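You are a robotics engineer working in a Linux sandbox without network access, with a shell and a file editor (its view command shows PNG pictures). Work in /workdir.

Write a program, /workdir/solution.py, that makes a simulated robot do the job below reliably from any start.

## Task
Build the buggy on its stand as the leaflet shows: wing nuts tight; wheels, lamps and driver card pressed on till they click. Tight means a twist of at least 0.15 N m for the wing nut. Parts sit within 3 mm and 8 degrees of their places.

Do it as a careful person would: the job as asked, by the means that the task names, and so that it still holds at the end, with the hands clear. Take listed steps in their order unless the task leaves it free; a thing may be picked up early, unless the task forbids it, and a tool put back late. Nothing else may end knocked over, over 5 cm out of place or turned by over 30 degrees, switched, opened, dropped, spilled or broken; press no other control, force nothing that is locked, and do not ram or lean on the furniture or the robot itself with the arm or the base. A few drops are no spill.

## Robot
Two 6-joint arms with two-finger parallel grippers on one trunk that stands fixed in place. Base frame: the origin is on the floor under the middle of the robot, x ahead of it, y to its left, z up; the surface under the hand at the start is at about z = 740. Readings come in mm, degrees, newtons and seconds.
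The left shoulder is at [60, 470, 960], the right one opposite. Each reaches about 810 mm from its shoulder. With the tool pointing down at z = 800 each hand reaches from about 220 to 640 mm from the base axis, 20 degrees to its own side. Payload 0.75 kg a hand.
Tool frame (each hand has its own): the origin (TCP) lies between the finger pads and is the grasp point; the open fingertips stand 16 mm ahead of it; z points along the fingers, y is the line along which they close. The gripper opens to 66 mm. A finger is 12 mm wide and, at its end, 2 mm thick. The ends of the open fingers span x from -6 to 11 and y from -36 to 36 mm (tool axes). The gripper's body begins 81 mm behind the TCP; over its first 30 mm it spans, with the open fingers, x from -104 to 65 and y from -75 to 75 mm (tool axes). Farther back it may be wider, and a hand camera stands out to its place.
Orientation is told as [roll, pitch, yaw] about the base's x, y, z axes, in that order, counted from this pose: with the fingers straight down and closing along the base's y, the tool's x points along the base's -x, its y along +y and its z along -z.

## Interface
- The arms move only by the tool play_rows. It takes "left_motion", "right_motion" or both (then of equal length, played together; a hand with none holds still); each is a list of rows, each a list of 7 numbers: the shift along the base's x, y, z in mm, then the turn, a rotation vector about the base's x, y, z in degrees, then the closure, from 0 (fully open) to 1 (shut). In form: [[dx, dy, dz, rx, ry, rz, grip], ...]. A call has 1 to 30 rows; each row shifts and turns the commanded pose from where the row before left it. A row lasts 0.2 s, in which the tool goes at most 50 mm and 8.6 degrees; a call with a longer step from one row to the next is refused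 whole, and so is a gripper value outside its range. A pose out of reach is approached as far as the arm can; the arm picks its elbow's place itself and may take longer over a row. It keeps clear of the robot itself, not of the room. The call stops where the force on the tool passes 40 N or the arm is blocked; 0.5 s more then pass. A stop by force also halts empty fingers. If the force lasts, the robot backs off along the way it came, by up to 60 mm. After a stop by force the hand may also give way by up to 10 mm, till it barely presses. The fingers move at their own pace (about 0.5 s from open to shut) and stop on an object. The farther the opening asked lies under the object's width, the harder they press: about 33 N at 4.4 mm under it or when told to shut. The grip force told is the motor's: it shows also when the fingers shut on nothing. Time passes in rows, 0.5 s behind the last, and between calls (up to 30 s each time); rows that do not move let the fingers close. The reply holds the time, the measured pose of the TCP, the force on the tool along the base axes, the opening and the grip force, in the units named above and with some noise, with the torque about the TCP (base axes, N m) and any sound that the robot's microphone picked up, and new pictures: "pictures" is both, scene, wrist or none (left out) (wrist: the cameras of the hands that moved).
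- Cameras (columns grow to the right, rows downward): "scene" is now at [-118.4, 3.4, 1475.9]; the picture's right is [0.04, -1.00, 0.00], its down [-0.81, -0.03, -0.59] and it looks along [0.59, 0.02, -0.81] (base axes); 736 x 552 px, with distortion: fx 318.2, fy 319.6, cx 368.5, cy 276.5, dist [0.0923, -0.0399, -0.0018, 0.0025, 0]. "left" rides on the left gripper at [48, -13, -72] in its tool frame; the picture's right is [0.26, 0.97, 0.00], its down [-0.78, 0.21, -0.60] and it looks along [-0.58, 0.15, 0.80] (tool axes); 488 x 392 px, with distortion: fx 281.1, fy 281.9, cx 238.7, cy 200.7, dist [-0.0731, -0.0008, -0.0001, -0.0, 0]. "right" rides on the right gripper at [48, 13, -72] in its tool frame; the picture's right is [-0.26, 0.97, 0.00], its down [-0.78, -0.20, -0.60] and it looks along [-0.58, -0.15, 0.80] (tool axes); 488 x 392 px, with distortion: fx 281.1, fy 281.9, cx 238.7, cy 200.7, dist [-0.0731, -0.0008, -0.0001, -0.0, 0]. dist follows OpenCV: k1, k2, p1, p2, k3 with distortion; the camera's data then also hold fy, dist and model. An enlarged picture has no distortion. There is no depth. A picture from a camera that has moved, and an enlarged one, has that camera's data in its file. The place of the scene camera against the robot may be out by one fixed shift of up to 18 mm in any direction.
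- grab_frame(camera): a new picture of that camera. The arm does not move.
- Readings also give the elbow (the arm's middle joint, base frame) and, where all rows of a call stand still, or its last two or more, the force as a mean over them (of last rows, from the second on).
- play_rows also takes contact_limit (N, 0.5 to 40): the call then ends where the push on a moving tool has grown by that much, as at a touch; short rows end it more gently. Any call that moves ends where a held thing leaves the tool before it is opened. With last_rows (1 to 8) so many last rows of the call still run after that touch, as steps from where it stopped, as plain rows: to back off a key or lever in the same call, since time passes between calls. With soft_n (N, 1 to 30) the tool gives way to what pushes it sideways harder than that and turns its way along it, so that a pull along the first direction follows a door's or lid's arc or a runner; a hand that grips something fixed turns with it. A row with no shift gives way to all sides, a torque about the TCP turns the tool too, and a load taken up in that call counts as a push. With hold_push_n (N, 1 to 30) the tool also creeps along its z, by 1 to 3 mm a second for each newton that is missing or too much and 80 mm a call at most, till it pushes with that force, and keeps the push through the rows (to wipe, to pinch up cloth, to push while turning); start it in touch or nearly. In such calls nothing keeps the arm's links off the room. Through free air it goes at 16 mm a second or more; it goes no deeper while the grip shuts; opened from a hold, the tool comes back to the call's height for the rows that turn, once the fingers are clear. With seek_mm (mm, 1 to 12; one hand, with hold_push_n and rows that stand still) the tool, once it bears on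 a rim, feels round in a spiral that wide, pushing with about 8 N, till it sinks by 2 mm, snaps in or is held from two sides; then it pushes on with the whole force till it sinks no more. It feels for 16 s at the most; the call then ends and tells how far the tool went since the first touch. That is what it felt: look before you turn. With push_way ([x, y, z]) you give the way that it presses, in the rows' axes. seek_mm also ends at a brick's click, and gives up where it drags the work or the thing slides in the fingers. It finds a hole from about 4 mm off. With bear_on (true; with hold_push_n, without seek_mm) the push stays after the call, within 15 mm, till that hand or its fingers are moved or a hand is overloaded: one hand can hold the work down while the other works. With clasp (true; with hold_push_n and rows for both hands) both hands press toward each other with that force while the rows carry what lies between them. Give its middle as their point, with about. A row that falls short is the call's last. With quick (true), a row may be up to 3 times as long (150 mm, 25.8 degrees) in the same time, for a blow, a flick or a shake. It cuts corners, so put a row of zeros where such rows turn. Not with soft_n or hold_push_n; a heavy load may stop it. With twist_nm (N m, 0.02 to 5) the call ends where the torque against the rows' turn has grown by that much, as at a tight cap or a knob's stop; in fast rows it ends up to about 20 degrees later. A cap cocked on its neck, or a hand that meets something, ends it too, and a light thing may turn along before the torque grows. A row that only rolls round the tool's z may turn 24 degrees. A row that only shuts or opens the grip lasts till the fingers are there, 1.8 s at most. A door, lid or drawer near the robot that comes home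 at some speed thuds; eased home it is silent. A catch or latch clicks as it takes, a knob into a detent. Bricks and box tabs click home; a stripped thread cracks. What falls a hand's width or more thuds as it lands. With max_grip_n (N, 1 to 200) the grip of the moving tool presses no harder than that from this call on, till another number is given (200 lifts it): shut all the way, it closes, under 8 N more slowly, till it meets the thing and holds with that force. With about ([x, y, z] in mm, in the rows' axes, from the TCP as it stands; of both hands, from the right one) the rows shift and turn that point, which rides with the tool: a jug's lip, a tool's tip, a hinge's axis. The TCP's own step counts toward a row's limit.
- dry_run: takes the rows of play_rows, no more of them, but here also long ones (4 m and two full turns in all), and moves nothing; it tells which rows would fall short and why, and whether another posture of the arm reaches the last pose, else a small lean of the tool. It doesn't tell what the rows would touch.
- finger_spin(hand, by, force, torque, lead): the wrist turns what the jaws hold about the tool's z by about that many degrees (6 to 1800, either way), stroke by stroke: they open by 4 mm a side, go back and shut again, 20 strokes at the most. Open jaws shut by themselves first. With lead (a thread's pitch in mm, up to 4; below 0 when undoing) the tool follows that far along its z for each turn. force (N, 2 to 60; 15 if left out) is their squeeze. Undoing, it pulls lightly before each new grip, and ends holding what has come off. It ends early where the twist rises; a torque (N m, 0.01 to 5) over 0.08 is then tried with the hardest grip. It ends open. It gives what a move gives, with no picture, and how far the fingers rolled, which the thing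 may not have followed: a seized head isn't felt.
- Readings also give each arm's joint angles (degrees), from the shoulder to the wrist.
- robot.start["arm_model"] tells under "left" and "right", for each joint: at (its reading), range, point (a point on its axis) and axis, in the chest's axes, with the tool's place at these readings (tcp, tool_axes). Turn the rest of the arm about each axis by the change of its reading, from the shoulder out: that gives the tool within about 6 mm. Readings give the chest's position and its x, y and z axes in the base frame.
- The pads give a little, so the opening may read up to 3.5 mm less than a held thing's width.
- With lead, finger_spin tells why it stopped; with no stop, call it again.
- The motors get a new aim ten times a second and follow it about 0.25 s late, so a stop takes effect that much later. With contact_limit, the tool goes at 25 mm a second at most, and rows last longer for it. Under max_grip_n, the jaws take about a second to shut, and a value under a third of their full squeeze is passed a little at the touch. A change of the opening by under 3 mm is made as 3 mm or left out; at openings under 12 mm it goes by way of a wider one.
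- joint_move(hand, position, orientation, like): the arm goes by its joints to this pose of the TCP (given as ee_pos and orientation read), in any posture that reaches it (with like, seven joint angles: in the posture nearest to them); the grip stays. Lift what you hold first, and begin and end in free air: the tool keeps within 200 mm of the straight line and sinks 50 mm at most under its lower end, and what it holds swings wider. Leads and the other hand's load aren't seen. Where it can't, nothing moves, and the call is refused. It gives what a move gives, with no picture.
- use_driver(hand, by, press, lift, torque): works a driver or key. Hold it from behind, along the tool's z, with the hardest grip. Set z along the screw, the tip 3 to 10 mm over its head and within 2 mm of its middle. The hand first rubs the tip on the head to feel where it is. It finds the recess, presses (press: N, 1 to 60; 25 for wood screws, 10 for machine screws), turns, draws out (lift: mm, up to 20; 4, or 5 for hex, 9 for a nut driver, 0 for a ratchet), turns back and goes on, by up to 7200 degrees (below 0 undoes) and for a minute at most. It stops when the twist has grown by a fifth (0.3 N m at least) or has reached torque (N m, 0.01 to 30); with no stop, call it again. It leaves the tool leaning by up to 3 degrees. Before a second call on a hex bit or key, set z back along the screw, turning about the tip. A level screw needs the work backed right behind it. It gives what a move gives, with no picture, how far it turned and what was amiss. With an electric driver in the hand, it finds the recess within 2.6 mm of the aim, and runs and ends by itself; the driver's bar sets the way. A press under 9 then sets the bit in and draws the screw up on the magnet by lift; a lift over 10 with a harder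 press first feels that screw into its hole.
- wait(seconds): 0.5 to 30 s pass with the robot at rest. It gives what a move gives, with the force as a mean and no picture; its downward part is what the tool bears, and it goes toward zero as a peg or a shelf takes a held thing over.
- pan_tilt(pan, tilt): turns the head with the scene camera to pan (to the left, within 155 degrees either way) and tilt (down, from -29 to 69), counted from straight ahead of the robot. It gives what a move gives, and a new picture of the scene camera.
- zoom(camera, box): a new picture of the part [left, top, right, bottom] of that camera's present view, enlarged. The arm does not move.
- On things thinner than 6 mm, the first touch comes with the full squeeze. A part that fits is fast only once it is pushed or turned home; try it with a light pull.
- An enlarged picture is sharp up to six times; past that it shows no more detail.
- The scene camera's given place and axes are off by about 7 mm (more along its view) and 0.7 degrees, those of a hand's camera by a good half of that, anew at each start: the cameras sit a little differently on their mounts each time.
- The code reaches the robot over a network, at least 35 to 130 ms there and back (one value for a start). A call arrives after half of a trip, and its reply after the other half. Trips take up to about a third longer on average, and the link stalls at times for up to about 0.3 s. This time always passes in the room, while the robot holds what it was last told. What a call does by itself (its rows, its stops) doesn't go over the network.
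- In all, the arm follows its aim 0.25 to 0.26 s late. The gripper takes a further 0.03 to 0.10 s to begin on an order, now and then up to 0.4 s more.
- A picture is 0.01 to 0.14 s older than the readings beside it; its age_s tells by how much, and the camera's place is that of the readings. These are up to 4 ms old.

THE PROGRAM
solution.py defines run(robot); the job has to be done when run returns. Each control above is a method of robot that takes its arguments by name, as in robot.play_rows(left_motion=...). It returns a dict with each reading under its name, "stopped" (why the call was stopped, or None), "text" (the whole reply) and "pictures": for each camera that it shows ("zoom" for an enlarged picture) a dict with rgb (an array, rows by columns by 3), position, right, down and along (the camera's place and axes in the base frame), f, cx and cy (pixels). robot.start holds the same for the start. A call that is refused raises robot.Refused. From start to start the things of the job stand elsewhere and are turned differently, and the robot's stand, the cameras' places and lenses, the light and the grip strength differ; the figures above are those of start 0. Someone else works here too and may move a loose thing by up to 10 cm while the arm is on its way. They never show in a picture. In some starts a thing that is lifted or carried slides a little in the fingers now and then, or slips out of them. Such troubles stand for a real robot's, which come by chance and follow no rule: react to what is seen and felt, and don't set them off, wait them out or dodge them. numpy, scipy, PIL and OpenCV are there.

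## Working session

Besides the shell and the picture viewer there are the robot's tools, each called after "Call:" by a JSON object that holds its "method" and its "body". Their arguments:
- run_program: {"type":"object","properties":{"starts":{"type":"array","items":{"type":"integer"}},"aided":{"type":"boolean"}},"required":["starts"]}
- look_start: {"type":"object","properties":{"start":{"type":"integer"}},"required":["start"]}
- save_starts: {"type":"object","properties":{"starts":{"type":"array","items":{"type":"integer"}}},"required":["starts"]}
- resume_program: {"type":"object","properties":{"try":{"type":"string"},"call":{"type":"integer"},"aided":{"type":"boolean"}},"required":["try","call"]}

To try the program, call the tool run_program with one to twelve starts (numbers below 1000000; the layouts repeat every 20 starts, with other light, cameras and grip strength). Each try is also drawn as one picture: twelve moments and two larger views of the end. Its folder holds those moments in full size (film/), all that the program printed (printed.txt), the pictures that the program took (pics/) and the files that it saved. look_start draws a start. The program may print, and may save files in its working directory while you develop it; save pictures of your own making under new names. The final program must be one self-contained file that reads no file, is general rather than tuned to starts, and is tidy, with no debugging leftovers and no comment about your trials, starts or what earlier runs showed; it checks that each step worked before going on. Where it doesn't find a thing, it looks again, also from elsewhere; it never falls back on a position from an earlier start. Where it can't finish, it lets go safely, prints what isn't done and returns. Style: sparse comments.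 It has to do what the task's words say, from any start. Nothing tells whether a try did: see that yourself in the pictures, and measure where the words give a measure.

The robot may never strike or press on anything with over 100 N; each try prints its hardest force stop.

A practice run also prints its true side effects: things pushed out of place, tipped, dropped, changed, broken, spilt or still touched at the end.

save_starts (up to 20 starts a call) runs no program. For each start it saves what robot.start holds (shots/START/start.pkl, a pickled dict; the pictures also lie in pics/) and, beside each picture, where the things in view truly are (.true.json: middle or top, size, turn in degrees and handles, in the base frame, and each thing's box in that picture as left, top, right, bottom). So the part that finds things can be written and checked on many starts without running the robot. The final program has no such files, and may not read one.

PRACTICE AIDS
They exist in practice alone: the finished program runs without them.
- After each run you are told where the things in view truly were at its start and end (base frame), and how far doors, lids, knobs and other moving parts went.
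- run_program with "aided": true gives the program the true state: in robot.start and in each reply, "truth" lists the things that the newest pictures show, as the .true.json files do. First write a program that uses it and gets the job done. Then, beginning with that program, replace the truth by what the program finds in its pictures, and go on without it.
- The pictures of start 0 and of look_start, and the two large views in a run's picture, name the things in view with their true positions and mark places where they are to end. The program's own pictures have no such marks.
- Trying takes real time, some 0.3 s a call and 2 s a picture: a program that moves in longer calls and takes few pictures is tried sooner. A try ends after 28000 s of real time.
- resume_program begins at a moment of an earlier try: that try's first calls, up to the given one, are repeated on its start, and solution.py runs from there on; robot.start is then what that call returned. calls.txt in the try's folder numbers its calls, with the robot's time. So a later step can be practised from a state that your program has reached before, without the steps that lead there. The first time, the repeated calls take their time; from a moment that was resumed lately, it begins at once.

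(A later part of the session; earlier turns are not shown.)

```bash
cd /workdir && cat src/80_skills.py src/81_fit.py
```

```text
# ---------------------------------------------------------------- taking and leaving parts

def follow_part(cell, arm, view, part, shift, turn):
    """Refines the pose of a part that lies free. Returns whether it is seen there."""
    kind, around = part.kind, cell.things(part)
    level = settle(kind, part.T, around)[1]
    fit = track([view], [(kind.shape, part.T)], around + arm.body(), apply(part.T, kind.shape.centre),
                leeway(kind, level, shift, turn), 300)
    dev.note('part', kind.name, between(part.T, fit.M @ part.T), fit.quality, fit.points)  #dev
    dev.snap(view, [(kind.shape, fit.M @ part.T)], around + arm.body(), 'part')  #dev
    if fit.quality > 0.4 and fit.points > 20:
        part.T = fit.M @ part.T
        return True
    return False


def follow_load(cell, arm, view, shift=1.0, turn=3.0):
    """Refines the pose of the part in the hand. Returns whether it is seen there."""
    kind, tool, best = arm.part.kind, arm.tool, None
    for scale in (1, 4):
        prior = spread(vec(1, 0.3 / scale, 1) * shift * scale, vec(0.3, 1, 0.3) * turn * scale, tool[:3, :3])
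        fit = track([view], [(kind.shape, arm.load)], cell.things() + arm.body()[:2], apply(tool, TIP), prior, 300)
        dev.note('load', between(np.eye(4), inv(tool) @ fit.M @ tool, TIP), fit.quality, fit.points)  #dev
        if best is None or fit.quality > best.quality + 0.08:
            best = fit
        if best.quality > 0.55:
            break
    if best.quality > 0.4 and best.points > 20:
        arm.grasp = inv(best.M @ arm.load) @ tool
        return True
    return False


def follow_chassis(cell, arm, view, about):
    """The chassis has a little play on its stand."""
    around = [t for t in cell.things() if t[0] is not CHASSIS] + arm.body()
    fit = track([view], [(CHASSIS, cell.chassis)], around, about, spread((0.5, 0.5, 0.25), (0.15, 0.15, 0.25)), 400, False)
    dev.note('chassis', between(ON_STAND, fit.M @ cell.chassis, about), fit.quality, fit.points)  #dev
    return fit.M @ cell.chassis if fit.quality > 0.3 else cell.chassis


def goals_of(cell, seat):
    goal = shifted(cell.chassis @ seat.T, -seat.way * seat.drop)
    return [goal @ pose(R=R) for R in turns(Z, 15, 180 if seat.kind is NUT else 1)]


def make_plan(cell, part, seat, arm=None, near=None):
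    def shun(arm, T, node):
        cost = sum(6 for a, U in cell.failures if a is arm and norm(between(T, U) * (1, 1, 1, 0.3, 0.3, 0.3)) < 8)
        return cost + (0 if near is None or node else min(1.5, norm(between(near, T)) / 15))

    arms = [arm, cell.other(arm)] if arm else cell.arms
    return plan(part.kind, part.T, goals_of(cell, seat), seat.way, seat.travel - seat.drop, arms, cell.obstacles(part),
                (arm.grasp, arm.width) if arm else None, shun)


def pick(cell, part, seat, leg):
    """Takes a part in the way that suits its seat. Returns the arm that holds it."""
    for _ in range(4):
        if leg is None:
            break
        arm, take = leg.arm, leg.take
        dev.note('leg', seat.name, arm.name, leg.cost, leg.last, 'lean', angle(take.T[:3, 2], -Z), 'open', take.opening, take.back)  #dev
        arm.closure = 1 - take.opening / WIDE
        over = shifted(take.T, take.back * 28 + Z * 8)
        if norm(between(arm.tool, over)) > 12:
            arm.travel(over)
        if not follow_part(cell, arm, arm.look(), part, 3, 8):
            cell.failures.append((arm, take.T))
            raise Trouble(f'the {part.kind.name} is not where it was')
        leg = make_plan(cell, part, seat, near=take.T)
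        if leg and leg.arm is arm and norm(between(take.T, leg.take.T)) < 14:
            return pinch(cell, arm, part, leg)
    raise Trouble(f'there is no way to take the {part.kind.name}')


def pinch(cell, arm, part, leg):
    take, grasp = leg.take, inv(part.T) @ leg.take.T
    arm.closure = 1 - take.opening / WIDE
    arm.glide(shifted(take.T, take.back * 22), shifted(take.T, take.back * 9))
    if not follow_part(cell, arm, arm.look(), part, 1.2, 3):
        cell.failures.append((arm, take.T))
        raise Trouble(f'the {part.kind.name} is not where it was')
    T = part.T @ grasp
    arm.glide(shifted(T, take.back * 1.5), pace=4)
    arm.settle(T, take.back)
    dev.note('pinch off', between(T, arm.tool))  #dev
    off = apply(inv(T), apply(arm.tool, TIP)) - TIP
    arm.grip(0)
    dev.note('width', arm.opening, leg.width)  #dev
    if not leg.width - 4.5 < arm.opening < leg.width + 2.5:
        arm.grip(take.opening)
        arm.glide(shifted(arm.tool, take.back * 30))
        cell.failures.append((arm, take.T))
        raise Trouble(f'the {part.kind.name} was not caught')
    arm.part, arm.width, arm.grasp = part, leg.width, grasp @ pose(off * (1, 0, 1))
    arm.glide(shifted(arm.tool, Z * 30), pace=8)
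    view = arm.look()
    follow_load(cell, arm, view, 1.5, 4)
    dev.snap(view, arm.body()[2:], cell.things() + arm.body()[:2], 'held')  #dev
    return arm


def let_go(arm, stance):
    arm.part.T, arm.part = arm.load, None
    arm.grip(stance.opening)
    arm.glide(shifted(arm.tool, stance.back * 8), shifted(arm.tool, stance.back * 30), pace=8)


def set_down(cell, arm, to, stance):
    part = arm.part
    arm.travel(shifted(to, Z * 22) @ arm.grasp)
    follow_load(cell, arm, arm.look())
    arm.glide(shifted(to, Z * 6) @ arm.grasp, shifted(to, Z * -0.5) @ arm.grasp, pace=5)
    let_go(arm, stance)
    part.T = settle(part.kind, part.T, cell.things(part))[0]
    return follow_part(cell, arm, arm.look(), part, 2, 5)


def put_aside(cell, arm):
    """Lays the part in the hand on a free spot, or else back where it was taken."""
    part, things = arm.part, cell.obstacles(arm.part)
    leg = plan(part.kind, part.T, free_spots(part.kind, things), -Z, 0, [arm], things, (arm.grasp, arm.width))
    if leg:
        return set_down(cell, arm, leg.to, leg.leave)
    return set_down(cell, arm, part.T, Stance(None, min(arm.width + 10, WIDE), Z, 0))
# ---------------------------------------------------------------- fitting parts

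class Thumb:
    """A free hand's fingertips, to push along `way` on the handiest of some points."""
    POSTURES = np.array([about_z(yaw) @ about_y(-lean) @ DOWN @ about_z(roll) for lean in (0, 12, 25, 38, 50, 62)
                         for yaw in range(0, 360 if lean else 1, 15) for roll in range(0, 360, 30)])

    def __init__(self, cell, arms, points, way, opening=0.0, clear=4.0):
        self.way, self.opening, R = way, opening, self.POSTURES
        corners = vec(*[(x, s * (opening / 2 + 1.5), 0) for x in (-5, 5) for s in BOTH])
        past = (way @ R @ corners.T).max(1)
        T, found = np.tile(np.eye(4), (len(R), 1, 1)), []
        for rank, point in enumerate(points):
            T[:, :3, :3], T[:, :3, 3] = R, point - R @ TIP - np.outer(past, way)
            for arm in arms:
                cost = strain(arm, T) + 1.5 * (1 - R[:, :, 2] @ way) + 0.3 * past + 0.1 * rank
                found += [(cost[i], arm, T[i].copy()) for i in np.argsort(cost)[:3000 // len(points)] if np.isfinite(cost[i])]
        best, things, hand = (np.inf,), cell.obstacles(), hand_points(opening)
        for cost, arm, T in sorted(found, key=lambda f: f[0]):
            if cost > best[0]:
                break
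            other, P = cell.other(arm), apply(shifted(T, -way * clear), hand)
            short = clear - clearance(P, things, HAND_SLACK, clear)
            busy = other.part or other.braced is not None
            if short < 3 and not (busy and clearance(P, other.body() + [(PALM, other.tool)], 0, 30) < 30):
                best = min(best, (cost + 0.35 * short ** 1.5, arm, T), key=lambda b: b[0])
        if len(best) == 1:
            raise Trouble('no fingertip gets to where it has to press')
        self.arm, self.T = best[1:]
        dev.note('thumb', self.arm.name, best[0], apply(self.T, TIP), 'lean', angle(self.T[:3, 2], -Z))  #dev

    def come(self):
        arm, way, T = self.arm, self.way, self.T
        arm.closure = 1 - self.opening / WIDE
        arm.travel(shifted(T, Z * 16 - way * 14))
        arm.look()
        arm.glide(shifted(T, -way * 14), shifted(T, -way * 7), pace=6)
        arm.look()
        arm.glide(shifted(T, -way * 3), pace=4)
        arm.settle(shifted(T, -way * 2), -way)
        arm.creep(way * 3.5)
        dev.note('thumb off', between(T, arm.tool, apply(T, TIP)))  #dev

    def push(self, force):
        return self.arm.push(force, apply(self.T, TIP))

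    def leave(self):
        self.arm.relax()
        self.arm.glide(shifted(self.T, -self.way * 12), shifted(self.T, Z * 18 - self.way * 16), pace=8)


def press(cell, arm, way, at, room, most):
    """Pushes ever harder till something clicks or the hand has gone on by `room`."""
    clicks, start, helper, aim = cell.clicks, apply(arm.tool, TIP), None, way
    arm.push(way * 3, at)
    if abs(way[2]) < 0.5:
        # The board lies loose, so the other hand has to hold it against a level push.
        other, aim = cell.other(arm), way - Z / 8
        spots = [vec(at[0] + x, y * other.side, 0) for x in (0, -25, 25, -50, -75) for y in (215, 180, 250, 290)]
        helper = Thumb(cell, [other], spots, -Z, clear=9)
        helper.come()
    for force in range(6, most + 1, 3):
        if helper:
            helper.push(-Z * 22 - way * (force - 6) / 2)
        stopped = arm.push(aim * force, at)
        dev.note('push', force, 'gone', apply(arm.tool, TIP) - start, 'F', arm.force, helper and (helper.arm.force, apply(helper.arm.tool, TIP) - apply(helper.T, TIP)))  #dev
        if stopped or cell.clicks > clicks or (apply(arm.tool, TIP) - start) @ way > room:
            break
    arm.relax()
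    if helper:
        helper.leave()


def nearest_goal(kind, goal, T):
    """The pose nearest to T in which a part is at its goal."""
    best = max(goal @ kind.twins, key=lambda U: np.trace(U[:3, :3].T @ T[:3, :3]))
    if kind.axis is not None or kind is NUT:
        axis = best[:3, :3] @ (Z if kind is NUT else kind.axis)
        best = motion(np.r_[0, 0, 0, axis * (between(best, T)[3:] @ axis)], best[:3, 3]) @ best
    return best


class Fitting:
    """Brings the part in an arm's hand into its seat. Heights count from where it enters, against the seat's way."""

    def __init__(self, cell, arm, seat, leg):
        self.cell, self.arm, self.seat, self.way = cell, arm, seat, seat.way
        self.goal, self.leave, self.planned = shifted(leg.to, seat.way * seat.drop), leg.leave, arm.grasp
        self.end, self.unseen = seat.drop - seat.travel, 0
        inward = self.goal[:3, :3].T @ self.way
        self.keys = seat.kind.keys + inward * (seat.kind.shape.points @ inward).max()

    def at(self, height, aside=0.0):
        return shifted(self.goal, aside - self.way * (self.seat.travel + height)) @ self.arm.grasp

    @property
    def offsets(self):
        return apply(self.arm.load, self.keys) - apply(self.goal, self.keys) + self.way * self.seat.travel

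    @property
    def height(self):
        return float(-self.offsets.mean(0) @ self.way)

    def state(self, tag):  #dev
        off = self.offsets  #dev
        dev.note('  ', tag, 'aside', (off - np.outer(off @ self.way, self.way)).mean(0), 'h', -off @ self.way, 'turn', between(self.goal, self.arm.load)[3:], 'F', self.arm.force)  #dev

    def measure(self):
        cell, arm, kind = self.cell, self.arm, self.seat.kind
        view = arm.look()
        self.unseen = 0 if follow_load(cell, arm, view) else self.unseen + 1
        chassis = follow_chassis(cell, arm, view, self.goal[:3, 3])
        self.goal = nearest_goal(kind, chassis @ self.seat.T, arm.load)
        dev.snap(view, arm.body()[2:] + [(CHASSIS, chassis)], [t for t in cell.things() if t[0] is not CHASSIS] + arm.body()[:2], 'ins')  #dev
        self.state('seen')  #dev

    def check_grasp(self):
        """A part that has slid in the fingers may no longer reach its seat."""
        arm = self.arm
        if self.unseen > 2:
            raise Trouble(f'the {self.seat.name} is not seen in the fingers')
        if norm(between(self.planned, arm.grasp, apply(arm.grasp, TIP)) * (1, 1, 1, 0.3, 0.3, 0.3)) > 3:
            T, self.planned = self.at(self.end), arm.grasp
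            self.leave = stance(arm, T, arm.width, arm.body(T)[2:], self.cell.obstacles(), self.way, 3 - self.end)
            if self.leave is None:
                raise Trouble(f'the {self.seat.name} has slid in the fingers')

    def come(self):
        self.arm.travel(shifted(self.at(8), Z * 14))
        self.measure()

    def enter(self, depth=1.2):
        """Tries lightly, again and again, till the part has gone in by `depth`."""
        arm, way = self.arm, self.way
        rng = np.random.default_rng(len(self.cell.failures))
        for attempt in range(24):
            self.check_grasp()
            slant = arm.slant(self.goal[:3, 3], way, BOTH[attempt // 6 % 2])
            aside = np.cross(way, rng.normal(size=3)) * min(0.6, 0.03 * attempt)
            lift = [shifted(arm.tool, -way * 5)] if self.height < 3 else []
            arm.glide(*lift, self.at(0, aside - slant * 8), self.at(0, aside - slant * 4.5), pace=5)
            self.state('glide')  #dev
            if attempt % 3 == 0:
                self.measure()
            for _ in range(3):
                if self.height > 2.2:
                    arm.creep(arm.onward(aside - slant * max(1.4, self.height - 4) - self.offsets.mean(0), slant))
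                    self.state('creep')  #dev
            step = arm.onward(aside - self.offsets.mean(0), slant)
            miss = self.offsets + step - aside
            if self.height > -depth and np.linalg.norm(np.cross(miss, way), axis=1).max() > self.seat.room + 0.6:
                continue
            arm.creep(step + way * (depth + 2))
            self.state('stroke')  #dev
            if self.height < -depth:
                self.measure()
                if self.height < -depth and self.lower():
                    dev.note('ENTERED', self.seat.name, attempt)  #dev
                    return
        self.cell.failures.append((arm, self.at(self.end)))
        raise Trouble(f'the {self.seat.name} does not go in')

    def lower(self):
        """Slides the part on as far as it goes freely. If it jams, draws it out again."""
        for beyond in (1.5, 3, 4):
            self.arm.glide(self.at(self.end - beyond), pace=4)
            self.measure()
            if self.height < self.end + (4 if self.seat.click else 1.5):
                return True
        self.arm.glide(self.at(3), pace=4)
        return False


def insert(cell, arm, seat, leg):
    part, fitting, clicks = arm.part, Fitting(cell, arm, seat, leg), cell.clicks
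    fitting.come()
    try:
        fitting.enter()
    except Trouble:
        if arm.part:
            arm.glide(fitting.at(8), pace=4)
        raise
    dev.checkpoint(cell, 'entered', fitting=fitting, arm=arm)  #dev
    if seat.click and cell.clicks == clicks:
        press(cell, arm, seat.way, arm.load[:3, 3], fitting.height - fitting.end + 4.5, 21)
    let_go(arm, fitting.leave)
    part.T = nearest_goal(seat.kind, cell.chassis @ seat.T, part.T)
    part.seat, seat.part, seat.fast = seat, part, seat.click and cell.clicks > clicks


def standing_out(cell, arm, seat, view):
    """By how much a part stands out of its seat; None if the view does not show it there."""
    part, way, best = seat.part, seat.way, None
    goal = nearest_goal(seat.kind, cell.chassis @ seat.T, part.T)
    for out in (0, 4, 8):
        T = shifted(goal, -way * out)
        fit = track([view], [(seat.kind.shape, T)], cell.things(part) + arm.body(), T[:3, 3], spread(0.8 + abs(way), 1.5), 300)
        if best is None or fit.quality > best[0].quality + 0.06:
            best = fit, fit.M @ T
        if fit.quality > 0.6:
            break
    fit, T = best
    off = apply(T, seat.kind.keys) - apply(goal, seat.kind.keys)
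    dev.note('PLACED', seat.name, between(goal, T), 'out', -off @ way, fit.quality, fit.points)  #dev
    dev.snap(view, [(seat.kind.shape, T)], cell.things(part) + arm.body(), 'placed')  #dev
    if fit.quality > 0.4 and fit.points > 20 and np.linalg.norm(np.cross(off, way), axis=1).max() < 3:
        return float(-off.mean(0) @ way)
    return None


def examine(cell, arm, seat):
    """By how much a part stands out of its seat, seen from where the hand is and if need be from elsewhere."""
    seen = [standing_out(cell, arm, seat, arm.look())]
    for arm in (arm, cell.other(arm)):
        if seen[-1] is None or seen[-1] > 2 and len(seen) == 1 and seat.kind is not NUT:
            T = cell.vantage(arm, apply(seat.part.T, seat.kind.shape.centre), 170)[0]
            if T is not None:
                arm.travel(T)
                seen.append(standing_out(cell, arm, seat, arm.look()))
    seen = [out for out in seen if out is not None]
    if not seen:
        seat.part.seat, seat.part, seat.fast = None, None, False
        raise Trouble(f'the {seat.name} is not in its seat')
    return min(seen)


def press_home(cell, seat, out):
    """Presses on a part that stands out of its seat or has not clicked. Returns the arm that did."""
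    kind, way, part, clicks = seat.kind, seat.way, seat.part, cell.clicks
    goal, part.T = part.T, shifted(part.T, -way * max(out, 0))
    centre = apply(part.T, kind.keys.mean(0))
    spot = centre + way * (((apply(part.T, kind.shape.points) - centre) @ way).min() if kind is not MAST else 0)
    try:
        thumb = Thumb(cell, cell.arms, [spot + Z * -0.7 * (kind is LAMP)], way, 5.0 * (kind is LAMP))
        thumb.come()
    finally:
        part.T = goal
    press(cell, thumb.arm, way, spot, out + 8, 30 if seat.click else 9)
    thumb.leave()
    seat.fast = seat.fast or seat.click and cell.clicks > clicks
    return thumb.arm
```

```bash
cd /workdir && cat src/82_screw.py src/90_main.py build.py dev.py lib.py ed.py; cat t41.py t42.py t23.py
```

```text
# ---------------------------------------------------------------- wing nuts

class Spanner:
    """Turns a wing nut with the fingers as an open fork, which leans no more than the arm's reach demands."""
    GAP, END, SLACK, SWING, TWIST = 16.0, 160.0, 42.0, 25.0, 0.32

    def __init__(self, cell, seat):
        self.cell, self.seat, self.nut, self.idle = cell, seat, seat.part, []
        for self.lean in range(55):
            for self.arm in cell.arms:
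                towards = self.nut.T[:3, 3] - apply(inv(self.arm.board), vec(60, 470 * self.arm.side, 960))
                self.R = about_z(math.atan2(towards[1], towards[0]) / RAD) @ about_y(-self.lean) @ DOWN
                if inverse(self.arm.side, self.arm.board @ self.at(90, 0, self.SWING))[1] < 594:
                    return
        raise Trouble(f'the {seat.name} is out of reach')

    @property
    def height(self):
        return self.nut.T[2, 3] - (self.cell.chassis @ self.seat.T)[2, 3]

    @property
    def rolled(self):
        x = self.R.T @ self.arm.tool[:3, 0]
        return math.atan2(x[1], x[0]) / RAD

    @property
    def twist(self):
        """The wrist's torque, with its friction."""
        return float(-self.arm.moment @ self.arm.read[:3, 2])

    def at(self, roll, lift=0.0, swing=0.0):
        R = about_z(-swing) @ self.R @ about_z(roll)
        up = max(np.clip(self.height, 0, 6) + 4, 1.5 + 10.3 * math.sin(self.lean * RAD))
        return pose((self.cell.chassis @ self.seat.T)[:3, 3] + Z * (up + lift) - R @ TIP, R)

    def wings(self, swing=0.0):
        """The least roll at which the fork lies along the wings."""
        u = (about_z(-swing) @ self.R).T @ self.nut.T[:3, 0]
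        return (math.atan2(u[1], u[0]) / RAD + self.END) % 180 - self.END

    def measure(self):
        cell, arm, nut = self.cell, self.arm, self.nut
        view, fits = arm.look(), []
        for turn in (0, 30, -30, 60, -60, 90):
            T = pose((*(cell.chassis @ self.seat.T)[:2, 3], nut.T[2, 3]), about_z(turn + math.atan2(nut.T[1, 0], nut.T[0, 0]) / RAD))
            fit = track([view], [(NUT.shape, T)], cell.things(nut) + arm.body(), T[:3, 3], spread((0.7, 0.7, 1.5), (1.5, 1.5, 12)), 300)
            fits.append((fit.quality, turn, fit.M @ T))
            if fit.quality > 0.62:
                break
        quality, turn, T = max(fits)
        dev.note('nut', (inv(cell.chassis) @ T)[:3, 3], 'turned', between(nut.T, T)[5], 'tilt', angle(T[:3, 2], Z), quality, len(fits))  #dev
        dev.snap(view, [(NUT.shape, T)], cell.things(nut) + arm.body(), 'nut')  #dev
        if quality < 0.45:
            raise Trouble(f'the {self.seat.name} is not seen on its stud')
        nut.T = T

    def engage(self, swing=0.0, lift=0.0):
        start = self.wings(swing)
        if abs(start - self.rolled) > 25:
            self.arm.roll(start - self.rolled)
        self.arm.glide(*[self.at(start, h, swing) for h in (15, 5, lift)], pace=6)
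        return start

    def release(self, roll, swing, turned, loaded):
        """Lifts the fork off the nut, makes it ready for the next stroke and looks at the nut."""
        arm = self.arm
        if loaded:
            arm.grip(self.GAP + 5)
        arm.follow([arm.joints(self.at(roll - 7 * k, h, swing)) for k, h in enumerate((0, 1, 5, 11, 17), 1)], free=False)
        self.nut.T = self.nut.T @ pose(R=about_z(-max(0, turned - self.SLACK)))
        arm.closure = 1 - self.GAP / WIDE
        arm.sync()
        arm.roll(self.wings() - self.rolled)
        self.measure()

    def stroke(self):
        """Runs the nut down as far as the wrist goes. Returns whether it has begun to bear."""
        arm, start, near = self.arm, self.engage(), self.height < 2.2
        rolls = np.linspace(start, self.END, int((self.END - start) / (6 if near else 7.7)) + 2)[1:]
        path = [arm.joints(self.at(roll, (start - roll) / 150)) for roll in rolls]
        stopped = arm.follow(path, free=False, twist_nm=0.12 if near else 0.25)
        dev.note('rolled', start, self.rolled, 'off', between(self.at(self.rolled), arm.tool)[:3], 'w', arm.opening, 'twist', self.twist)  #dev
        if not stopped and not near:
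            self.idle.append(self.twist)
        self.release(self.rolled, 0, self.rolled - start, stopped or arm.opening > self.GAP + 0.6)
        return bool(stopped)

    def clinch(self):
        """Swings the hand about the stud, bearing down so that the chassis keeps on its stand. Returns the twist."""
        arm, start = self.arm, self.engage(-self.SWING, 2)
        roll = start + self.SLACK - 10
        arm.glide(self.at(roll, 1.5, -self.SWING))
        idle = np.median(self.idle + [self.twist])
        for swing in np.linspace(-self.SWING, self.SWING, 7)[1:]:
            arm.glide(self.at(roll, (-swing - self.SWING) / 12, swing), free=False)
            twist = self.twist - idle
            dev.note('swing', swing, 'twist', twist, 'idle', idle, 'off', between(self.at(roll, 0, swing), arm.tool), 'F', arm.force, 'w', arm.opening)  #dev
            if twist > self.TWIST:
                break
        self.release(roll, swing, roll - start + swing + self.SWING, True)
        return twist

    def tighten(self):
        arm, bearing = self.arm, False
        arm.closure = 1 - self.GAP / WIDE
        arm.travel(self.at(self.wings(), 22))
        self.measure()
        for _ in range(36):
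            twist = self.clinch() if bearing else 0
            if twist > self.TWIST and self.height < 1.8:
                dev.note('TIGHT', twist, self.height)  #dev
                return
            bearing = twist > 0.12 or self.stroke()
        raise Trouble(f'the {self.seat.name} does not come tight')
# ---------------------------------------------------------------- the job

def mount(cell, seat):
    """Brings a part into a seat. Returns the arm that did."""
    goal = (cell.chassis @ seat.T)[:3, 3]
    parts = sorted(cell.loose(seat.kind), key=lambda p: norm(p.T[:3, 3] - goal))
    if not parts:
        raise Trouble(f'no {seat.kind.name} is to be seen')
    for part in parts:
        leg = make_plan(cell, part, seat)
        if leg:
            break
    for _ in range(5):
        arm = pick(cell, part, seat, leg)
        leg = make_plan(cell, part, seat, arm)
        if leg and leg.last:
            insert(cell, arm, seat, leg)
            return arm
        if not (set_down(cell, arm, leg.to, leg.leave) if leg else put_aside(cell, arm)):
            raise Trouble(f'the {part.kind.name} did not stay where it was laid')
        leg = make_plan(cell, part, seat)
    raise Trouble(f'the {part.kind.name} cannot be held as its seat demands')


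def fasten(cell, arm, seat):
    """Sees that the part in a seat is all the way home, and clicked or tight."""
    for _ in range(3):
        out = examine(cell, arm, seat)
        if seat.kind is NUT:
            seat.part.T = shifted(nearest_goal(NUT, cell.chassis @ seat.T, seat.part.T), Z * out)
            return Spanner(cell, seat).tighten()
        if seat.fast if seat.click else out < 2:
            return
        arm = press_home(cell, seat, out)
    raise Trouble(f'the {seat.name} does not go home')


def clear_hands(cell):
    for arm in cell.arms:
        arm.rise()
    for arm in cell.arms:
        if arm.part:
            put_aside(cell, arm)


def fill(cell, seat):
    """Does one step of the leaflet. Returns whether it is done."""
    arm = cell.arms[0]
    for attempt in range(8):
        try:
            if attempt:
                clear_hands(cell)
                cell.survey()
            if not seat.part:
                arm = mount(cell, seat)
                dev.checkpoint(cell, 'in ' + seat.name)  #dev
            fasten(cell, arm, seat)
            return True
        except Trouble as trouble:
            print(f'{seat.name}: {trouble}')
            dev.note('TROUBLE', trouble)  #dev
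    return False


def run(robot):
    cell = dev.resume(robot, globals())  #dev
    if cell is None:  #dev
        cell = Cell(robot)
        cell.survey()
        for arm in cell.arms[::-1]:
            cell.orient(arm)
        dev.checkpoint(cell, 'start')  #dev
    for seat in dev.seats(cell):
        if not fill(cell, seat):
            print('not done:', seat.name)
            dev.note('GIVEN UP', seat.name)  #dev
        seat.done = True
        dev.checkpoint(cell, 'DONE ' + seat.name)  #dev
    clear_hands(cell)
    for arm in cell.arms:
        arm.park()
import glob,sys,json,re
final='final' in sys.argv
cfg={}
for a in sys.argv[1:]:
    if '=' in a:
        k,v=a.split('=',1); cfg[k]=int(v) if v.lstrip('-').isdigit() else v
json.dump(cfg,open('/workdir/cfg.json','w'))
src='\n\n'.join(open(f).read() for f in sorted(glob.glob('/workdir/src/*.py')))
if final:
    src=''.join(l for l in src.splitlines(True) if not l.rstrip().endswith('#dev'))
    assert 'dev.' not in src
else:
    src="import sys; sys.path.insert(0,'/workdir'); import dev\n"+src
    if 'exp' in cfg: src+='\n'+open('/workdir/'+cfg['exp']).read()
open('/workdir/solution.py','w').write(src); compile(src,'solution.py','exec'); print('built',cfg,len(src.splitlines()))
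import os,pickle,time,json,atexit
import numpy as np,cv2
CFG=json.load(open('/workdir/cfg.json'))
UPTO=CFG.get('upto',99)
G=None; N=0; T=0; T0=time.time(); MOVES=[]; SN=0; LIVE=False
def fmt(a):
    if isinstance(a,(float,np.floating)): return '%.2f'%a
    if isinstance(a,np.ndarray): return '['+' '.join('%.1f'%x for x in a.ravel())+']'
    return str(a)
def note(*a):
    line='%d %.0fs '%(N,T)+' '.join(map(fmt,a))
    if LIVE: open('log.txt','a').write(line+'\n')
    else: print(line)
def count(r):
    global N,T
    N+=1
    if r and 'time' in r:
        T=r['time']
        if r.get('stopped'): note('STOP',r['stopped'][:200])
        s=[v for k,v in r.items() if 'sound' in k or 'hear' in k or 'micro' in k]
        if s: note('SOUND',s)
        for k in r:
            if k not in KEYS: KEYS.add(k); note('key',k,str(r[k])[:80]) if len(KEYS)>26 else 0
KEYS=set()
def move(arm,before,piece,free,opt):
    pickle.dump(dict(n=N,side=arm.side,before=before,aims=np.array(piece),after=arm.q,free=free,opt=opt,lead=arm.play.lead(arm.q),band=arm.play.band.copy(),held=bool(arm.part),F=arm.force,M=arm.moment),open('moves.pkl','ab'))
def snap(v,movers,others,tag):
    if not LIVE or not CFG.get('snap',1): return
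    os.makedirs('dbg',exist_ok=True)
    pickle.dump(dict(T=v.T,movers=[(name(s),T) for s,T in movers],others=[(name(s),T) for s,T in others],f=v.f,c=v.c,png=cv2.imencode('.jpg',v.rgb[...,::-1],[1,97])[1]),open('dbg/%04d_%s.pkl'%(N,tag),'wb'))
def name(s):
    for k,o in G.items():
        if o is s: return k
        if getattr(o,'shape',None) is s and hasattr(o,'pinches'): return k+'.shape'
    for k in (1,-1):
        if G['FINGERS'][k] is s: return 'FINGERS[%d]'%k
class P(pickle.Pickler):
    def persistent_id(s,o):
        if o is s.robot: return 'robot'
        if isinstance(o,type) or type(o).__name__ in('Kind','Shape'):
            for k,v in G.items():
                if v is o and (not isinstance(o,type) or o.__module__==G['Cell'].__module__): return k
class U(pickle.Unpickler):
    def persistent_load(s,k): return s.robot if k=='robot' else G[k]
def checkpoint(cell,tag,**kw):
    cell.kw=kw
    r,cell.reply=cell.reply,None
    with open('ck_%d.pkl'%N,'wb') as f:
        p=P(f); p.robot=cell.robot; p.dump((cell,N))
    cell.reply=r
    note('CHECKPOINT',tag,'real %.0f'%(time.time()-T0))
def load(path,robot,g):
    global G; G=g
    u=U(open(path,'rb')); u.robot=robot
    cell,n=u.load()
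    fresh=g['make_seats']()
    for s,f in zip(cell.seats,fresh):
        for k,v in f.__dict__.items():
            if k not in('part','fast') or not hasattr(s,k): setattr(s,k,v)
    for k,v in dict(clicks=0,failures=[]).items():
        if not hasattr(cell,k): setattr(cell,k,v)
    for a in cell.arms:
        if not hasattr(a,'braced'): a.braced=None
    return cell,n
def resume(robot,g):
    global G,N,LIVE,T,T0; G=g; LIVE=True; N=0; T0=time.time()
    if robot.start['time']<0.01: return None
    cell,N=load('/workdir/runs/'+CFG['resume'],robot,g); cell.reply=robot.start
    if 'left_ee_pos' in robot.start:
        for a in cell.arms: a.hear(robot.start)
    return cell

def seats(cell):
    if 'seats' in CFG: return [cell.seats[int(i)] for i in str(CFG['seats']).split(',')]
    return [s for s in cell.seats[:UPTO] if not getattr(s,'done',False)]
import glob,os,sys
sys.path.insert(0,'/workdir')
import dev
for _f in sorted(glob.glob('/workdir/src/*.py')):
    exec(compile(open(_f).read(),_f,'exec'))
import pickle
from tools_m import montage
np.set_printoptions(precision=2,suppress=True,linewidth=170)
def overlay(v,movers,others=(),scale=1,count=1500):
    im=cv2.resize(v.rgb[...,::-1],None,fx=scale,fy=scale,interpolation=cv2.INTER_CUBIC)
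    e=Edges(v,list(movers),list(others),4,count)
    if e.n:
        met=(e.score*np.exp(-.5*(e.offset/1.5)**2)).max(1)
        for p,m in zip(e.uv,met):
            cv2.circle(im,tuple(int(round(((x+.5)*scale-.5)*16)) for x in p),12,(0,255,0) if m>.4 else (0,0,255),-1,cv2.LINE_AA,4)
    return im
def render(v,things):
    uv=np.stack(np.meshgrid(np.arange(v.w),np.arange(v.h)),-1).reshape(-1,2).astype(float)
    return cast(things,v.T[:3,3],v.rays(uv))[1].reshape(v.h,v.w,3).astype(np.uint8)[...,::-1].copy()
def ortho(v,x0,x1,y0,y1,z,s):
    xs=np.arange(x1,x0,-1/s);ys=np.arange(y1,y0,-1/s)
    P=np.stack(np.broadcast_arrays(xs[:,None],ys[None,:],z),-1).astype(float)
    uv=v.project(P)[0].astype(np.float32)
    return cv2.remap(v.rgb[...,::-1],uv[...,0],uv[...,1],cv2.INTER_CUBIC)
def lastrun(s=None):
    return sorted(glob.glob('/workdir/runs/*_start%s'%('*' if s is None else s)))[-1]
def loadpic(f):
    import json
    d=json.load(open(f[:-4]+'.json')); d['rgb']=cv2.imread(f)[...,::-1].copy(); return d

def loadsnap(f):
    d=pickle.load(open(f,'rb'))
    v=View(dict(rgb=cv2.imdecode(d['png'],1)[...,::-1],f=d['f'],cx=d['c'][0],cy=d['c'][1]),d['T'])
    return v,[(eval(n),T) for n,T in d['movers']],[(eval(n),T) for n,T in d['others']]
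def moves(run):
    out=[]
    with open(glob.glob('/workdir/runs/'+run+'*')[0]+'/moves.pkl','rb') as f:
        while True:
            try: m=pickle.load(f)
            except EOFError: return out
            m['qa']=inverse(m['side'],m['aims'])[0]; J=forward(m['side'],m['after'])[1]
            m['tau']=-(J[:3].T@m['F']/RAD/1000+J[3:].T@m['M']); m['gap']=m['qa'][-1]-m['after']; out.append(m)
def scatter(series,w=460,h=300,title=''):
    im=np.full((h,w,3),255,np.uint8); from plot import COL
    xs=np.concatenate([s[0] for s in series]);ys=np.concatenate([s[1] for s in series])
    x0,x1,y0,y1=*np.percentile(xs,(.3,99.7)),*np.percentile(ys,(.3,99.7))
    def ticks(a,b):
        st=10**np.floor(np.log10((b-a)/2+1e-9)); st*=5 if (b-a)/st>14 else 2 if (b-a)/st>7 else 1
        return np.arange(np.ceil(a/st)*st,b,st)
    fx=lambda x:35+(x-x0)/(x1-x0+1e-9)*(w-45); fy=lambda y:h-18-(y-y0)/(y1-y0+1e-9)*(h-28)
    for y in ticks(y0,y1): cv2.line(im,(30,int(fy(y))),(w,int(fy(y))),(225,225,225)); cv2.putText(im,'%g'%round(y,3),(0,int(fy(y))+3),0,.33,(0,0,0))
    for x in ticks(x0,x1): cv2.line(im,(int(fx(x)),0),(int(fx(x)),h-14),(225,225,225)); cv2.putText(im,'%g'%round(x,3),(int(fx(x))-8,h-3),0,.33,(0,0,0))
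    for k,(x,y) in enumerate(series):
        for a,b in zip(x,y): cv2.circle(im,(int(fx(a)*16),int(fy(b)*16)),24,COL[k%6],-1,cv2.LINE_AA,4)
    cv2.putText(im,title,(40,14),0,.5,(0,0,0)); return im
def ck(path):
    return dev.load('/workdir/runs/'+path,None,globals())[0]
def sub(p,*pairs):
    s=open('/workdir/src/'+p).read()
    for a,b in zip(pairs[::2],pairs[1::2]):
        assert a in s,(p,a); s=s.replace(a,b)
    open('/workdir/src/'+p,'w').write(s)
from lib import *
seats=make_seats()
for f in sorted(glob.glob('runs/%s*/dbg/*_ins.pkl'%sys.argv[1]))[:19]:
    v,m,o=loadsnap(f); load=m[0]; ab=load[1][:3,3]
    on=[];rest=[]
    for sh,T in o:
        s=[s for s in seats if s.kind.shape is sh and s.kind is not NUT and norm((ON_STAND@s.T)[:3,3]-T[:3,3])<5]
        if s: on.append((sh,nearest_goal(s[0].kind,ON_STAND@s[0].T,T)))
        else: rest.append((sh,T))
    out=[]
    for pr,n in((spread((.5,.5,.25),(.15,.15,.7)),600),(spread((.7,.7,.35),(.2,.2,1.)),700)):
        fit=track([v],[(CHASSIS,ON_STAND)]+on,rest+[load],ON_STAND[:3,3],pr,n)
        out+=[between(ON_STAND,fit.M@ON_STAND,ab)[[0,1,2,5]],'c',between(ON_STAND,fit.M@ON_STAND)[:2],fit.quality,'|']
    fit=track([v],[(BOARD,np.eye(4))],rest[1:]+on+[load,(CHASSIS,ON_STAND)],ab,spread(.7,.3),600)
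    dev.note(f[-12:-8],len(on),*out,'board',between(np.eye(4),fit.M,ab),fit.quality)
from lib import *
import time
fs=sorted(f for r in sys.argv[1:] for f in glob.glob('runs/%s*/dbg/*_part.pkl'%r))
last=None
for f in fs:
    v,m,o=loadsnap(f); sh,T=m[0]; kind=[k for k in KINDS if k.shape is sh][0]
    if last is not None and last[0] is kind and norm(last[1]-T[:3,3])<8: continue
    last=kind,T[:3,3]
    t=time.time(); fd=Finder(v,o,T[:3,3]+vec(10,-8,0),140); t1=time.time()-t; r=fd.find(kind,1); t2=time.time()-t
    dev.note(f[5:16],f[-13:-9],kind.name,'dist',norm(v.T[:3,3]-T[:3,3]),'step',fd.step,t1,t2,[('%.1f mm %.0f deg'%(norm(apply(U,sh.centre)-apply(T,sh.centre)),kind.turn(U,T))) for U in r],[(a,round(b,2)) for a,b in getattr(fd,'last',[])])
from lib import *
from t19 import CXY,K
import sys,time
class FA:
    def __init__(s,name,side,B): s.name,s.side,s.board=name,side,B
out=pickle.load(open('tmp/found.pkl','rb'))
slide=float(os.environ.get('SLIDE',0))
for s in map(int,sys.argv[1:]):
    B=pose((CXY[s][0]-5-slide,CXY[s][1],749)); arms=[FA('left',1,B),FA('right',-1,B)]
    parts=[[K[n],T] for n,T in out[s][1]]; done=[]; line=[]; t0=time.time()
    for seat in make_seats():
        c=[p for p in parts if p[0] is seat.kind]; goal=ON_STAND@seat.T
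        if not c: done.append((seat.kind.shape,goal)); line.append('?'); continue
        p=min(c,key=lambda p:norm(p[1][:3,3]-goal[:3,3])); parts=[x for x in parts if x is not p]
        things=[(BOARD,np.eye(4)),(CHASSIS,ON_STAND),(ROOM,np.eye(4)),(TRUNK,inv(B))]+done+[(k.shape,T) for k,T in parts]
        goals=[shifted(goal,Z*seat.drop)] if seat.kind is not NUT else [shifted(goal,Z*9)@pose(R=R) for R in turns(Z,15,180)]
        t=time.time(); leg=plan(seat.kind,p[1],goals,seat.way,seat.travel-seat.drop if seat.kind is not NUT else 2,arms,things)
        nm=''.join(w[0] for w in seat.name.split()[:-1])+seat.name.split()[-1][:3]
        if leg is None: line.append(nm+':NONE')
        else:
            info,places,G=leg.info; e=info[-1][2]; T=places[int(e[0])]@G[int(e[2])%len(G)]
            line.append('%s:%s%.0f/%.0f°'%(nm,''.join(i[0] for i in info[::2]),leg.cost,angle(T[:3,2],-Z))+('[%.0fs]'%(time.time()-t) if time.time()-t>5 else ''))
        done.append((seat.kind.shape,goal))
    print(s,CXY[s],'%.0fs'%(time.time()-t0),' '.join(line),flush=True)
```

View /workdir/start0/pics/000_scene.png

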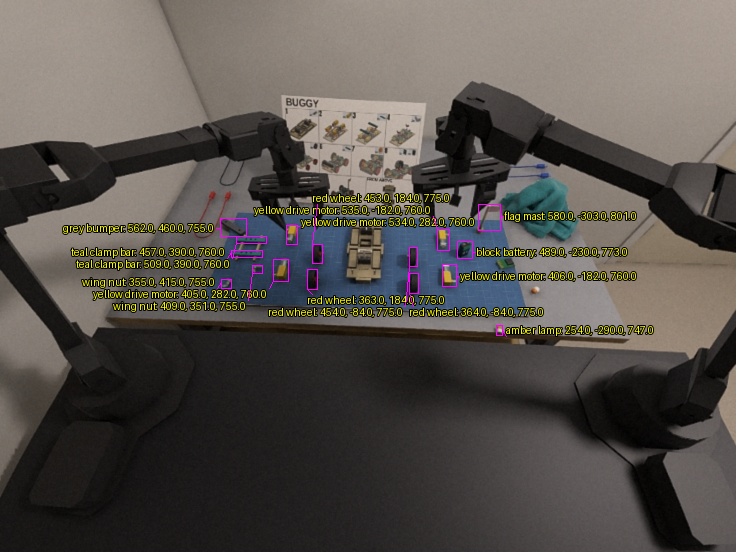

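```bash
cd /workdir && cat t17.py t19.py show.py crop.py; ls runs | tail -12; ls runs/032_start12 | head -30; nproc
```

```text
from lib import *
import time,sys,json
ORDER=[(MOTOR,4),(WHEEL,4),(BAR,2),(CARD,1),(LAMP,2),(MAST,1),(BATTERY,1),(BUMPER,1),(NUT,2)]
def scene(s):
    d=glob.glob(f'runs/00[45]_start{s}/pics')[0]
    TB=mat_pose(View(loadpic(d+'/002_scene.png')))
    v=mosaic([loadpic(d+f'/00{k}_zoom.png') for k in(3,4,5)]); T0=v.T.copy(); v.T=inv(TB)@v.T
    known=[(BOARD,np.eye(4)),(CHASSIS,ON_STAND)]
    for pr in(spread(6,(.8,.8,.6)),spread(2,.3)):
        f=track([v],known,[],vec(0,0,0),pr,900); v.T=inv(f.M)@v.T
    return v,known,T0@inv(v.T),f.quality
if __name__=='__main__':
  ims=[];out=pickle.load(open('tmp/found.pkl','rb')) if os.path.exists('tmp/found.pkl') else {}
  for s in map(int,sys.argv[1:]):
    t=time.time(); v,known,TB,q=scene(s); t1=time.time(); F=Finder(v,known); t2=time.time(); parts=[]
    for k,n in ORDER:
        f=F.find(k,n)
        if 0<len(f)<n: f+=F.find(k,n-len(f))
        parts+=[(k,T) for T in f]
    print(s,TB[:3,3].round(),rotvec(TB[:3,:3]).round(1),round(q,2),len(parts),'t %.1f %.1f %.1f'%(t1-t,t2-t1,time.time()-t2),' '.join('%s%d'%(n[:2] if n!='wing nut' else 'nu',100*x) for n,x in F.last))
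    out=pickle.load(open('tmp/found.pkl','rb')); out[s]=(TB,[(k.name,T) for k,T in parts]); pickle.dump(out,open('tmp/found.pkl','wb'))
    uv=v.project(np.array([[x,y,z] for x,z in((-220,0),(200,60)) for y in(-450,450)]))[0]; a=np.maximum(uv.min(0),0).astype(int); b=uv.max(0).astype(int)
    ims.append(overlay(v,[(k.shape,T) for k,T in parts],known,count=900)[a[1]:b[1],a[0]:b[0]])
    if len(sys.argv)==2: ims.append(cv2.resize(np.dstack([np.uint8(np.clip(F.usual*128,0,255))]*3),(v.w,v.h))[a[1]:b[1],a[0]:b[0]])
  montage(ims,1 if len(ims)<4 else 2,'tmp/a.png',w=1500 if len(ims)<4 else 980)
# compare found parts with the truth
from lib import *
import json
out=pickle.load(open('tmp/found.pkl','rb')); K={k.name:k for k in(MOTOR,WHEEL,BAR,CARD,LAMP,MAST,BATTERY,BUMPER,NUT)}
CXY=[(470,50),(470,50),(470,150),(520,50),(470,0),(470,100),(570,100),(470,100),(520,0),(470,0),(470,0),(470,50),(420,50),(520,0),(520,0),(470,0),(470,100),(420,50),(520,100),(470,50)]
if __name__=='__main__':
  for s,(TB,parts) in sorted(out.items()):
    th=json.load(open(f'shots/{s}/pics/000_scene.true.json'))['things']; o=vec(CXY[s][0]-5,CXY[s][1],749); bad=[]
    for t in th:
        c=vec(*t['centre'])-o; cand=[(norm(apply(T,K[n].shape.centre)-c),n,T) for n,T in parts if n.split()[-1] in t['name']]
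        if not cand: 
            if 'chassis' not in t['name']: bad.append(t['name']+' missing')
            continue
        e,n,T=min(cand,key=lambda x:x[0])
        if e>3.5: bad.append('%s %.0f'%(n,e))
    for n,T in parts:
        if n=='wheel' and T[1,1]*np.sign(T[1,3])<.99: bad.append('wheel dir %.2f'%(T[1,1]*np.sign(T[1,3])))
        if n=='motor' and T[1,1]*np.sign(T[1,3])<.99: bad.append('motor dir')
    print(s,len(parts),bad)
# show.py RUNDIR first last [tagfilter] [cols] [width] [raw]
from lib import *
d=glob.glob('/workdir/runs/'+sys.argv[1]+'*')[0]; a,b=int(sys.argv[2]),int(sys.argv[3]); tag=sys.argv[4] if len(sys.argv)>4 else ''
fs=[f for f in sorted(glob.glob(d+'/dbg/*.pkl')) if a<=int(os.path.basename(f)[:4])<=b and any(t in os.path.basename(f) for t in tag.split(','))]
w=int(sys.argv[6]) if len(sys.argv)>6 else 488; ims=[]
for f in fs:
    v,m,o=loadsnap(f); ims.append(overlay(v,m if 'raw' not in sys.argv else m[:1],o,scale=w/v.w,count=700) if 'raw' not in sys.argv else cv2.resize(v.rgb[...,::-1],None,fx=w/v.w,fy=w/v.w,interpolation=cv2.INTER_CUBIC))
montage(ims,int(sys.argv[5]) if len(sys.argv)>5 else 4,'/workdir/tmp/a.png',labels=[os.path.basename(f)[:-4] for f in fs]); print(len(ims))
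# crop.py RUN first last tags half(px) zoom cols : crops round the first mover, raw | overlay
from lib import *
d=glob.glob('/workdir/runs/'+sys.argv[1]+'*')[0]; a,b=int(sys.argv[2]),int(sys.argv[3]); tag=sys.argv[4]; h=int(sys.argv[5]); k=float(sys.argv[6])
fs=[f for f in sorted(glob.glob(d+'/dbg/*.pkl')) if a<=int(os.path.basename(f)[:4])<=b and any(t in os.path.basename(f) for t in tag.split(','))]
ims=[];L=[]
for f in fs:
    v,m,o=loadsnap(f); c=v.project(apply(m[0][1],m[0][0].centre))[0]*k
    for im in ([cv2.resize(v.rgb[...,::-1],None,fx=k,fy=k,interpolation=cv2.INTER_CUBIC)] if 'one' not in sys.argv else [])+([overlay(v,m,o,scale=k,count=1500)] if 'raw' not in sys.argv else []):
        ims.append(cv2.getRectSubPix(im,(int(2*h*k),)*2,tuple(map(float,c)))); L.append(os.path.basename(f)[:-4])
montage(ims,int(sys.argv[7]),'/workdir/tmp/a.png',labels=L); print(len(ims),v.w,v.f)
021_start12
022_start12
023_start12
024_start12
025_start12
026_start12
027_start12
028_start12
029_start12
030_start12
031_start12
032_start12
calls.txt
ck_320.pkl
ck_338.pkl
ck_361.pkl
ck_362.pkl
ck_413.pkl
ck_415.pkl
ck_416.pkl
ck_550.pkl
ck_555.pkl
ck_556.pkl
ck_576.pkl
ck_582.pkl
ck_583.pkl
ck_601.pkl
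ck_603.pkl
ck_604.pkl
ck_626.pkl
ck_628.pkl
ck_629.pkl
dbg
film
film.png
log.txt
moves.pkl
pics
printed.txt
solution.py
2
```

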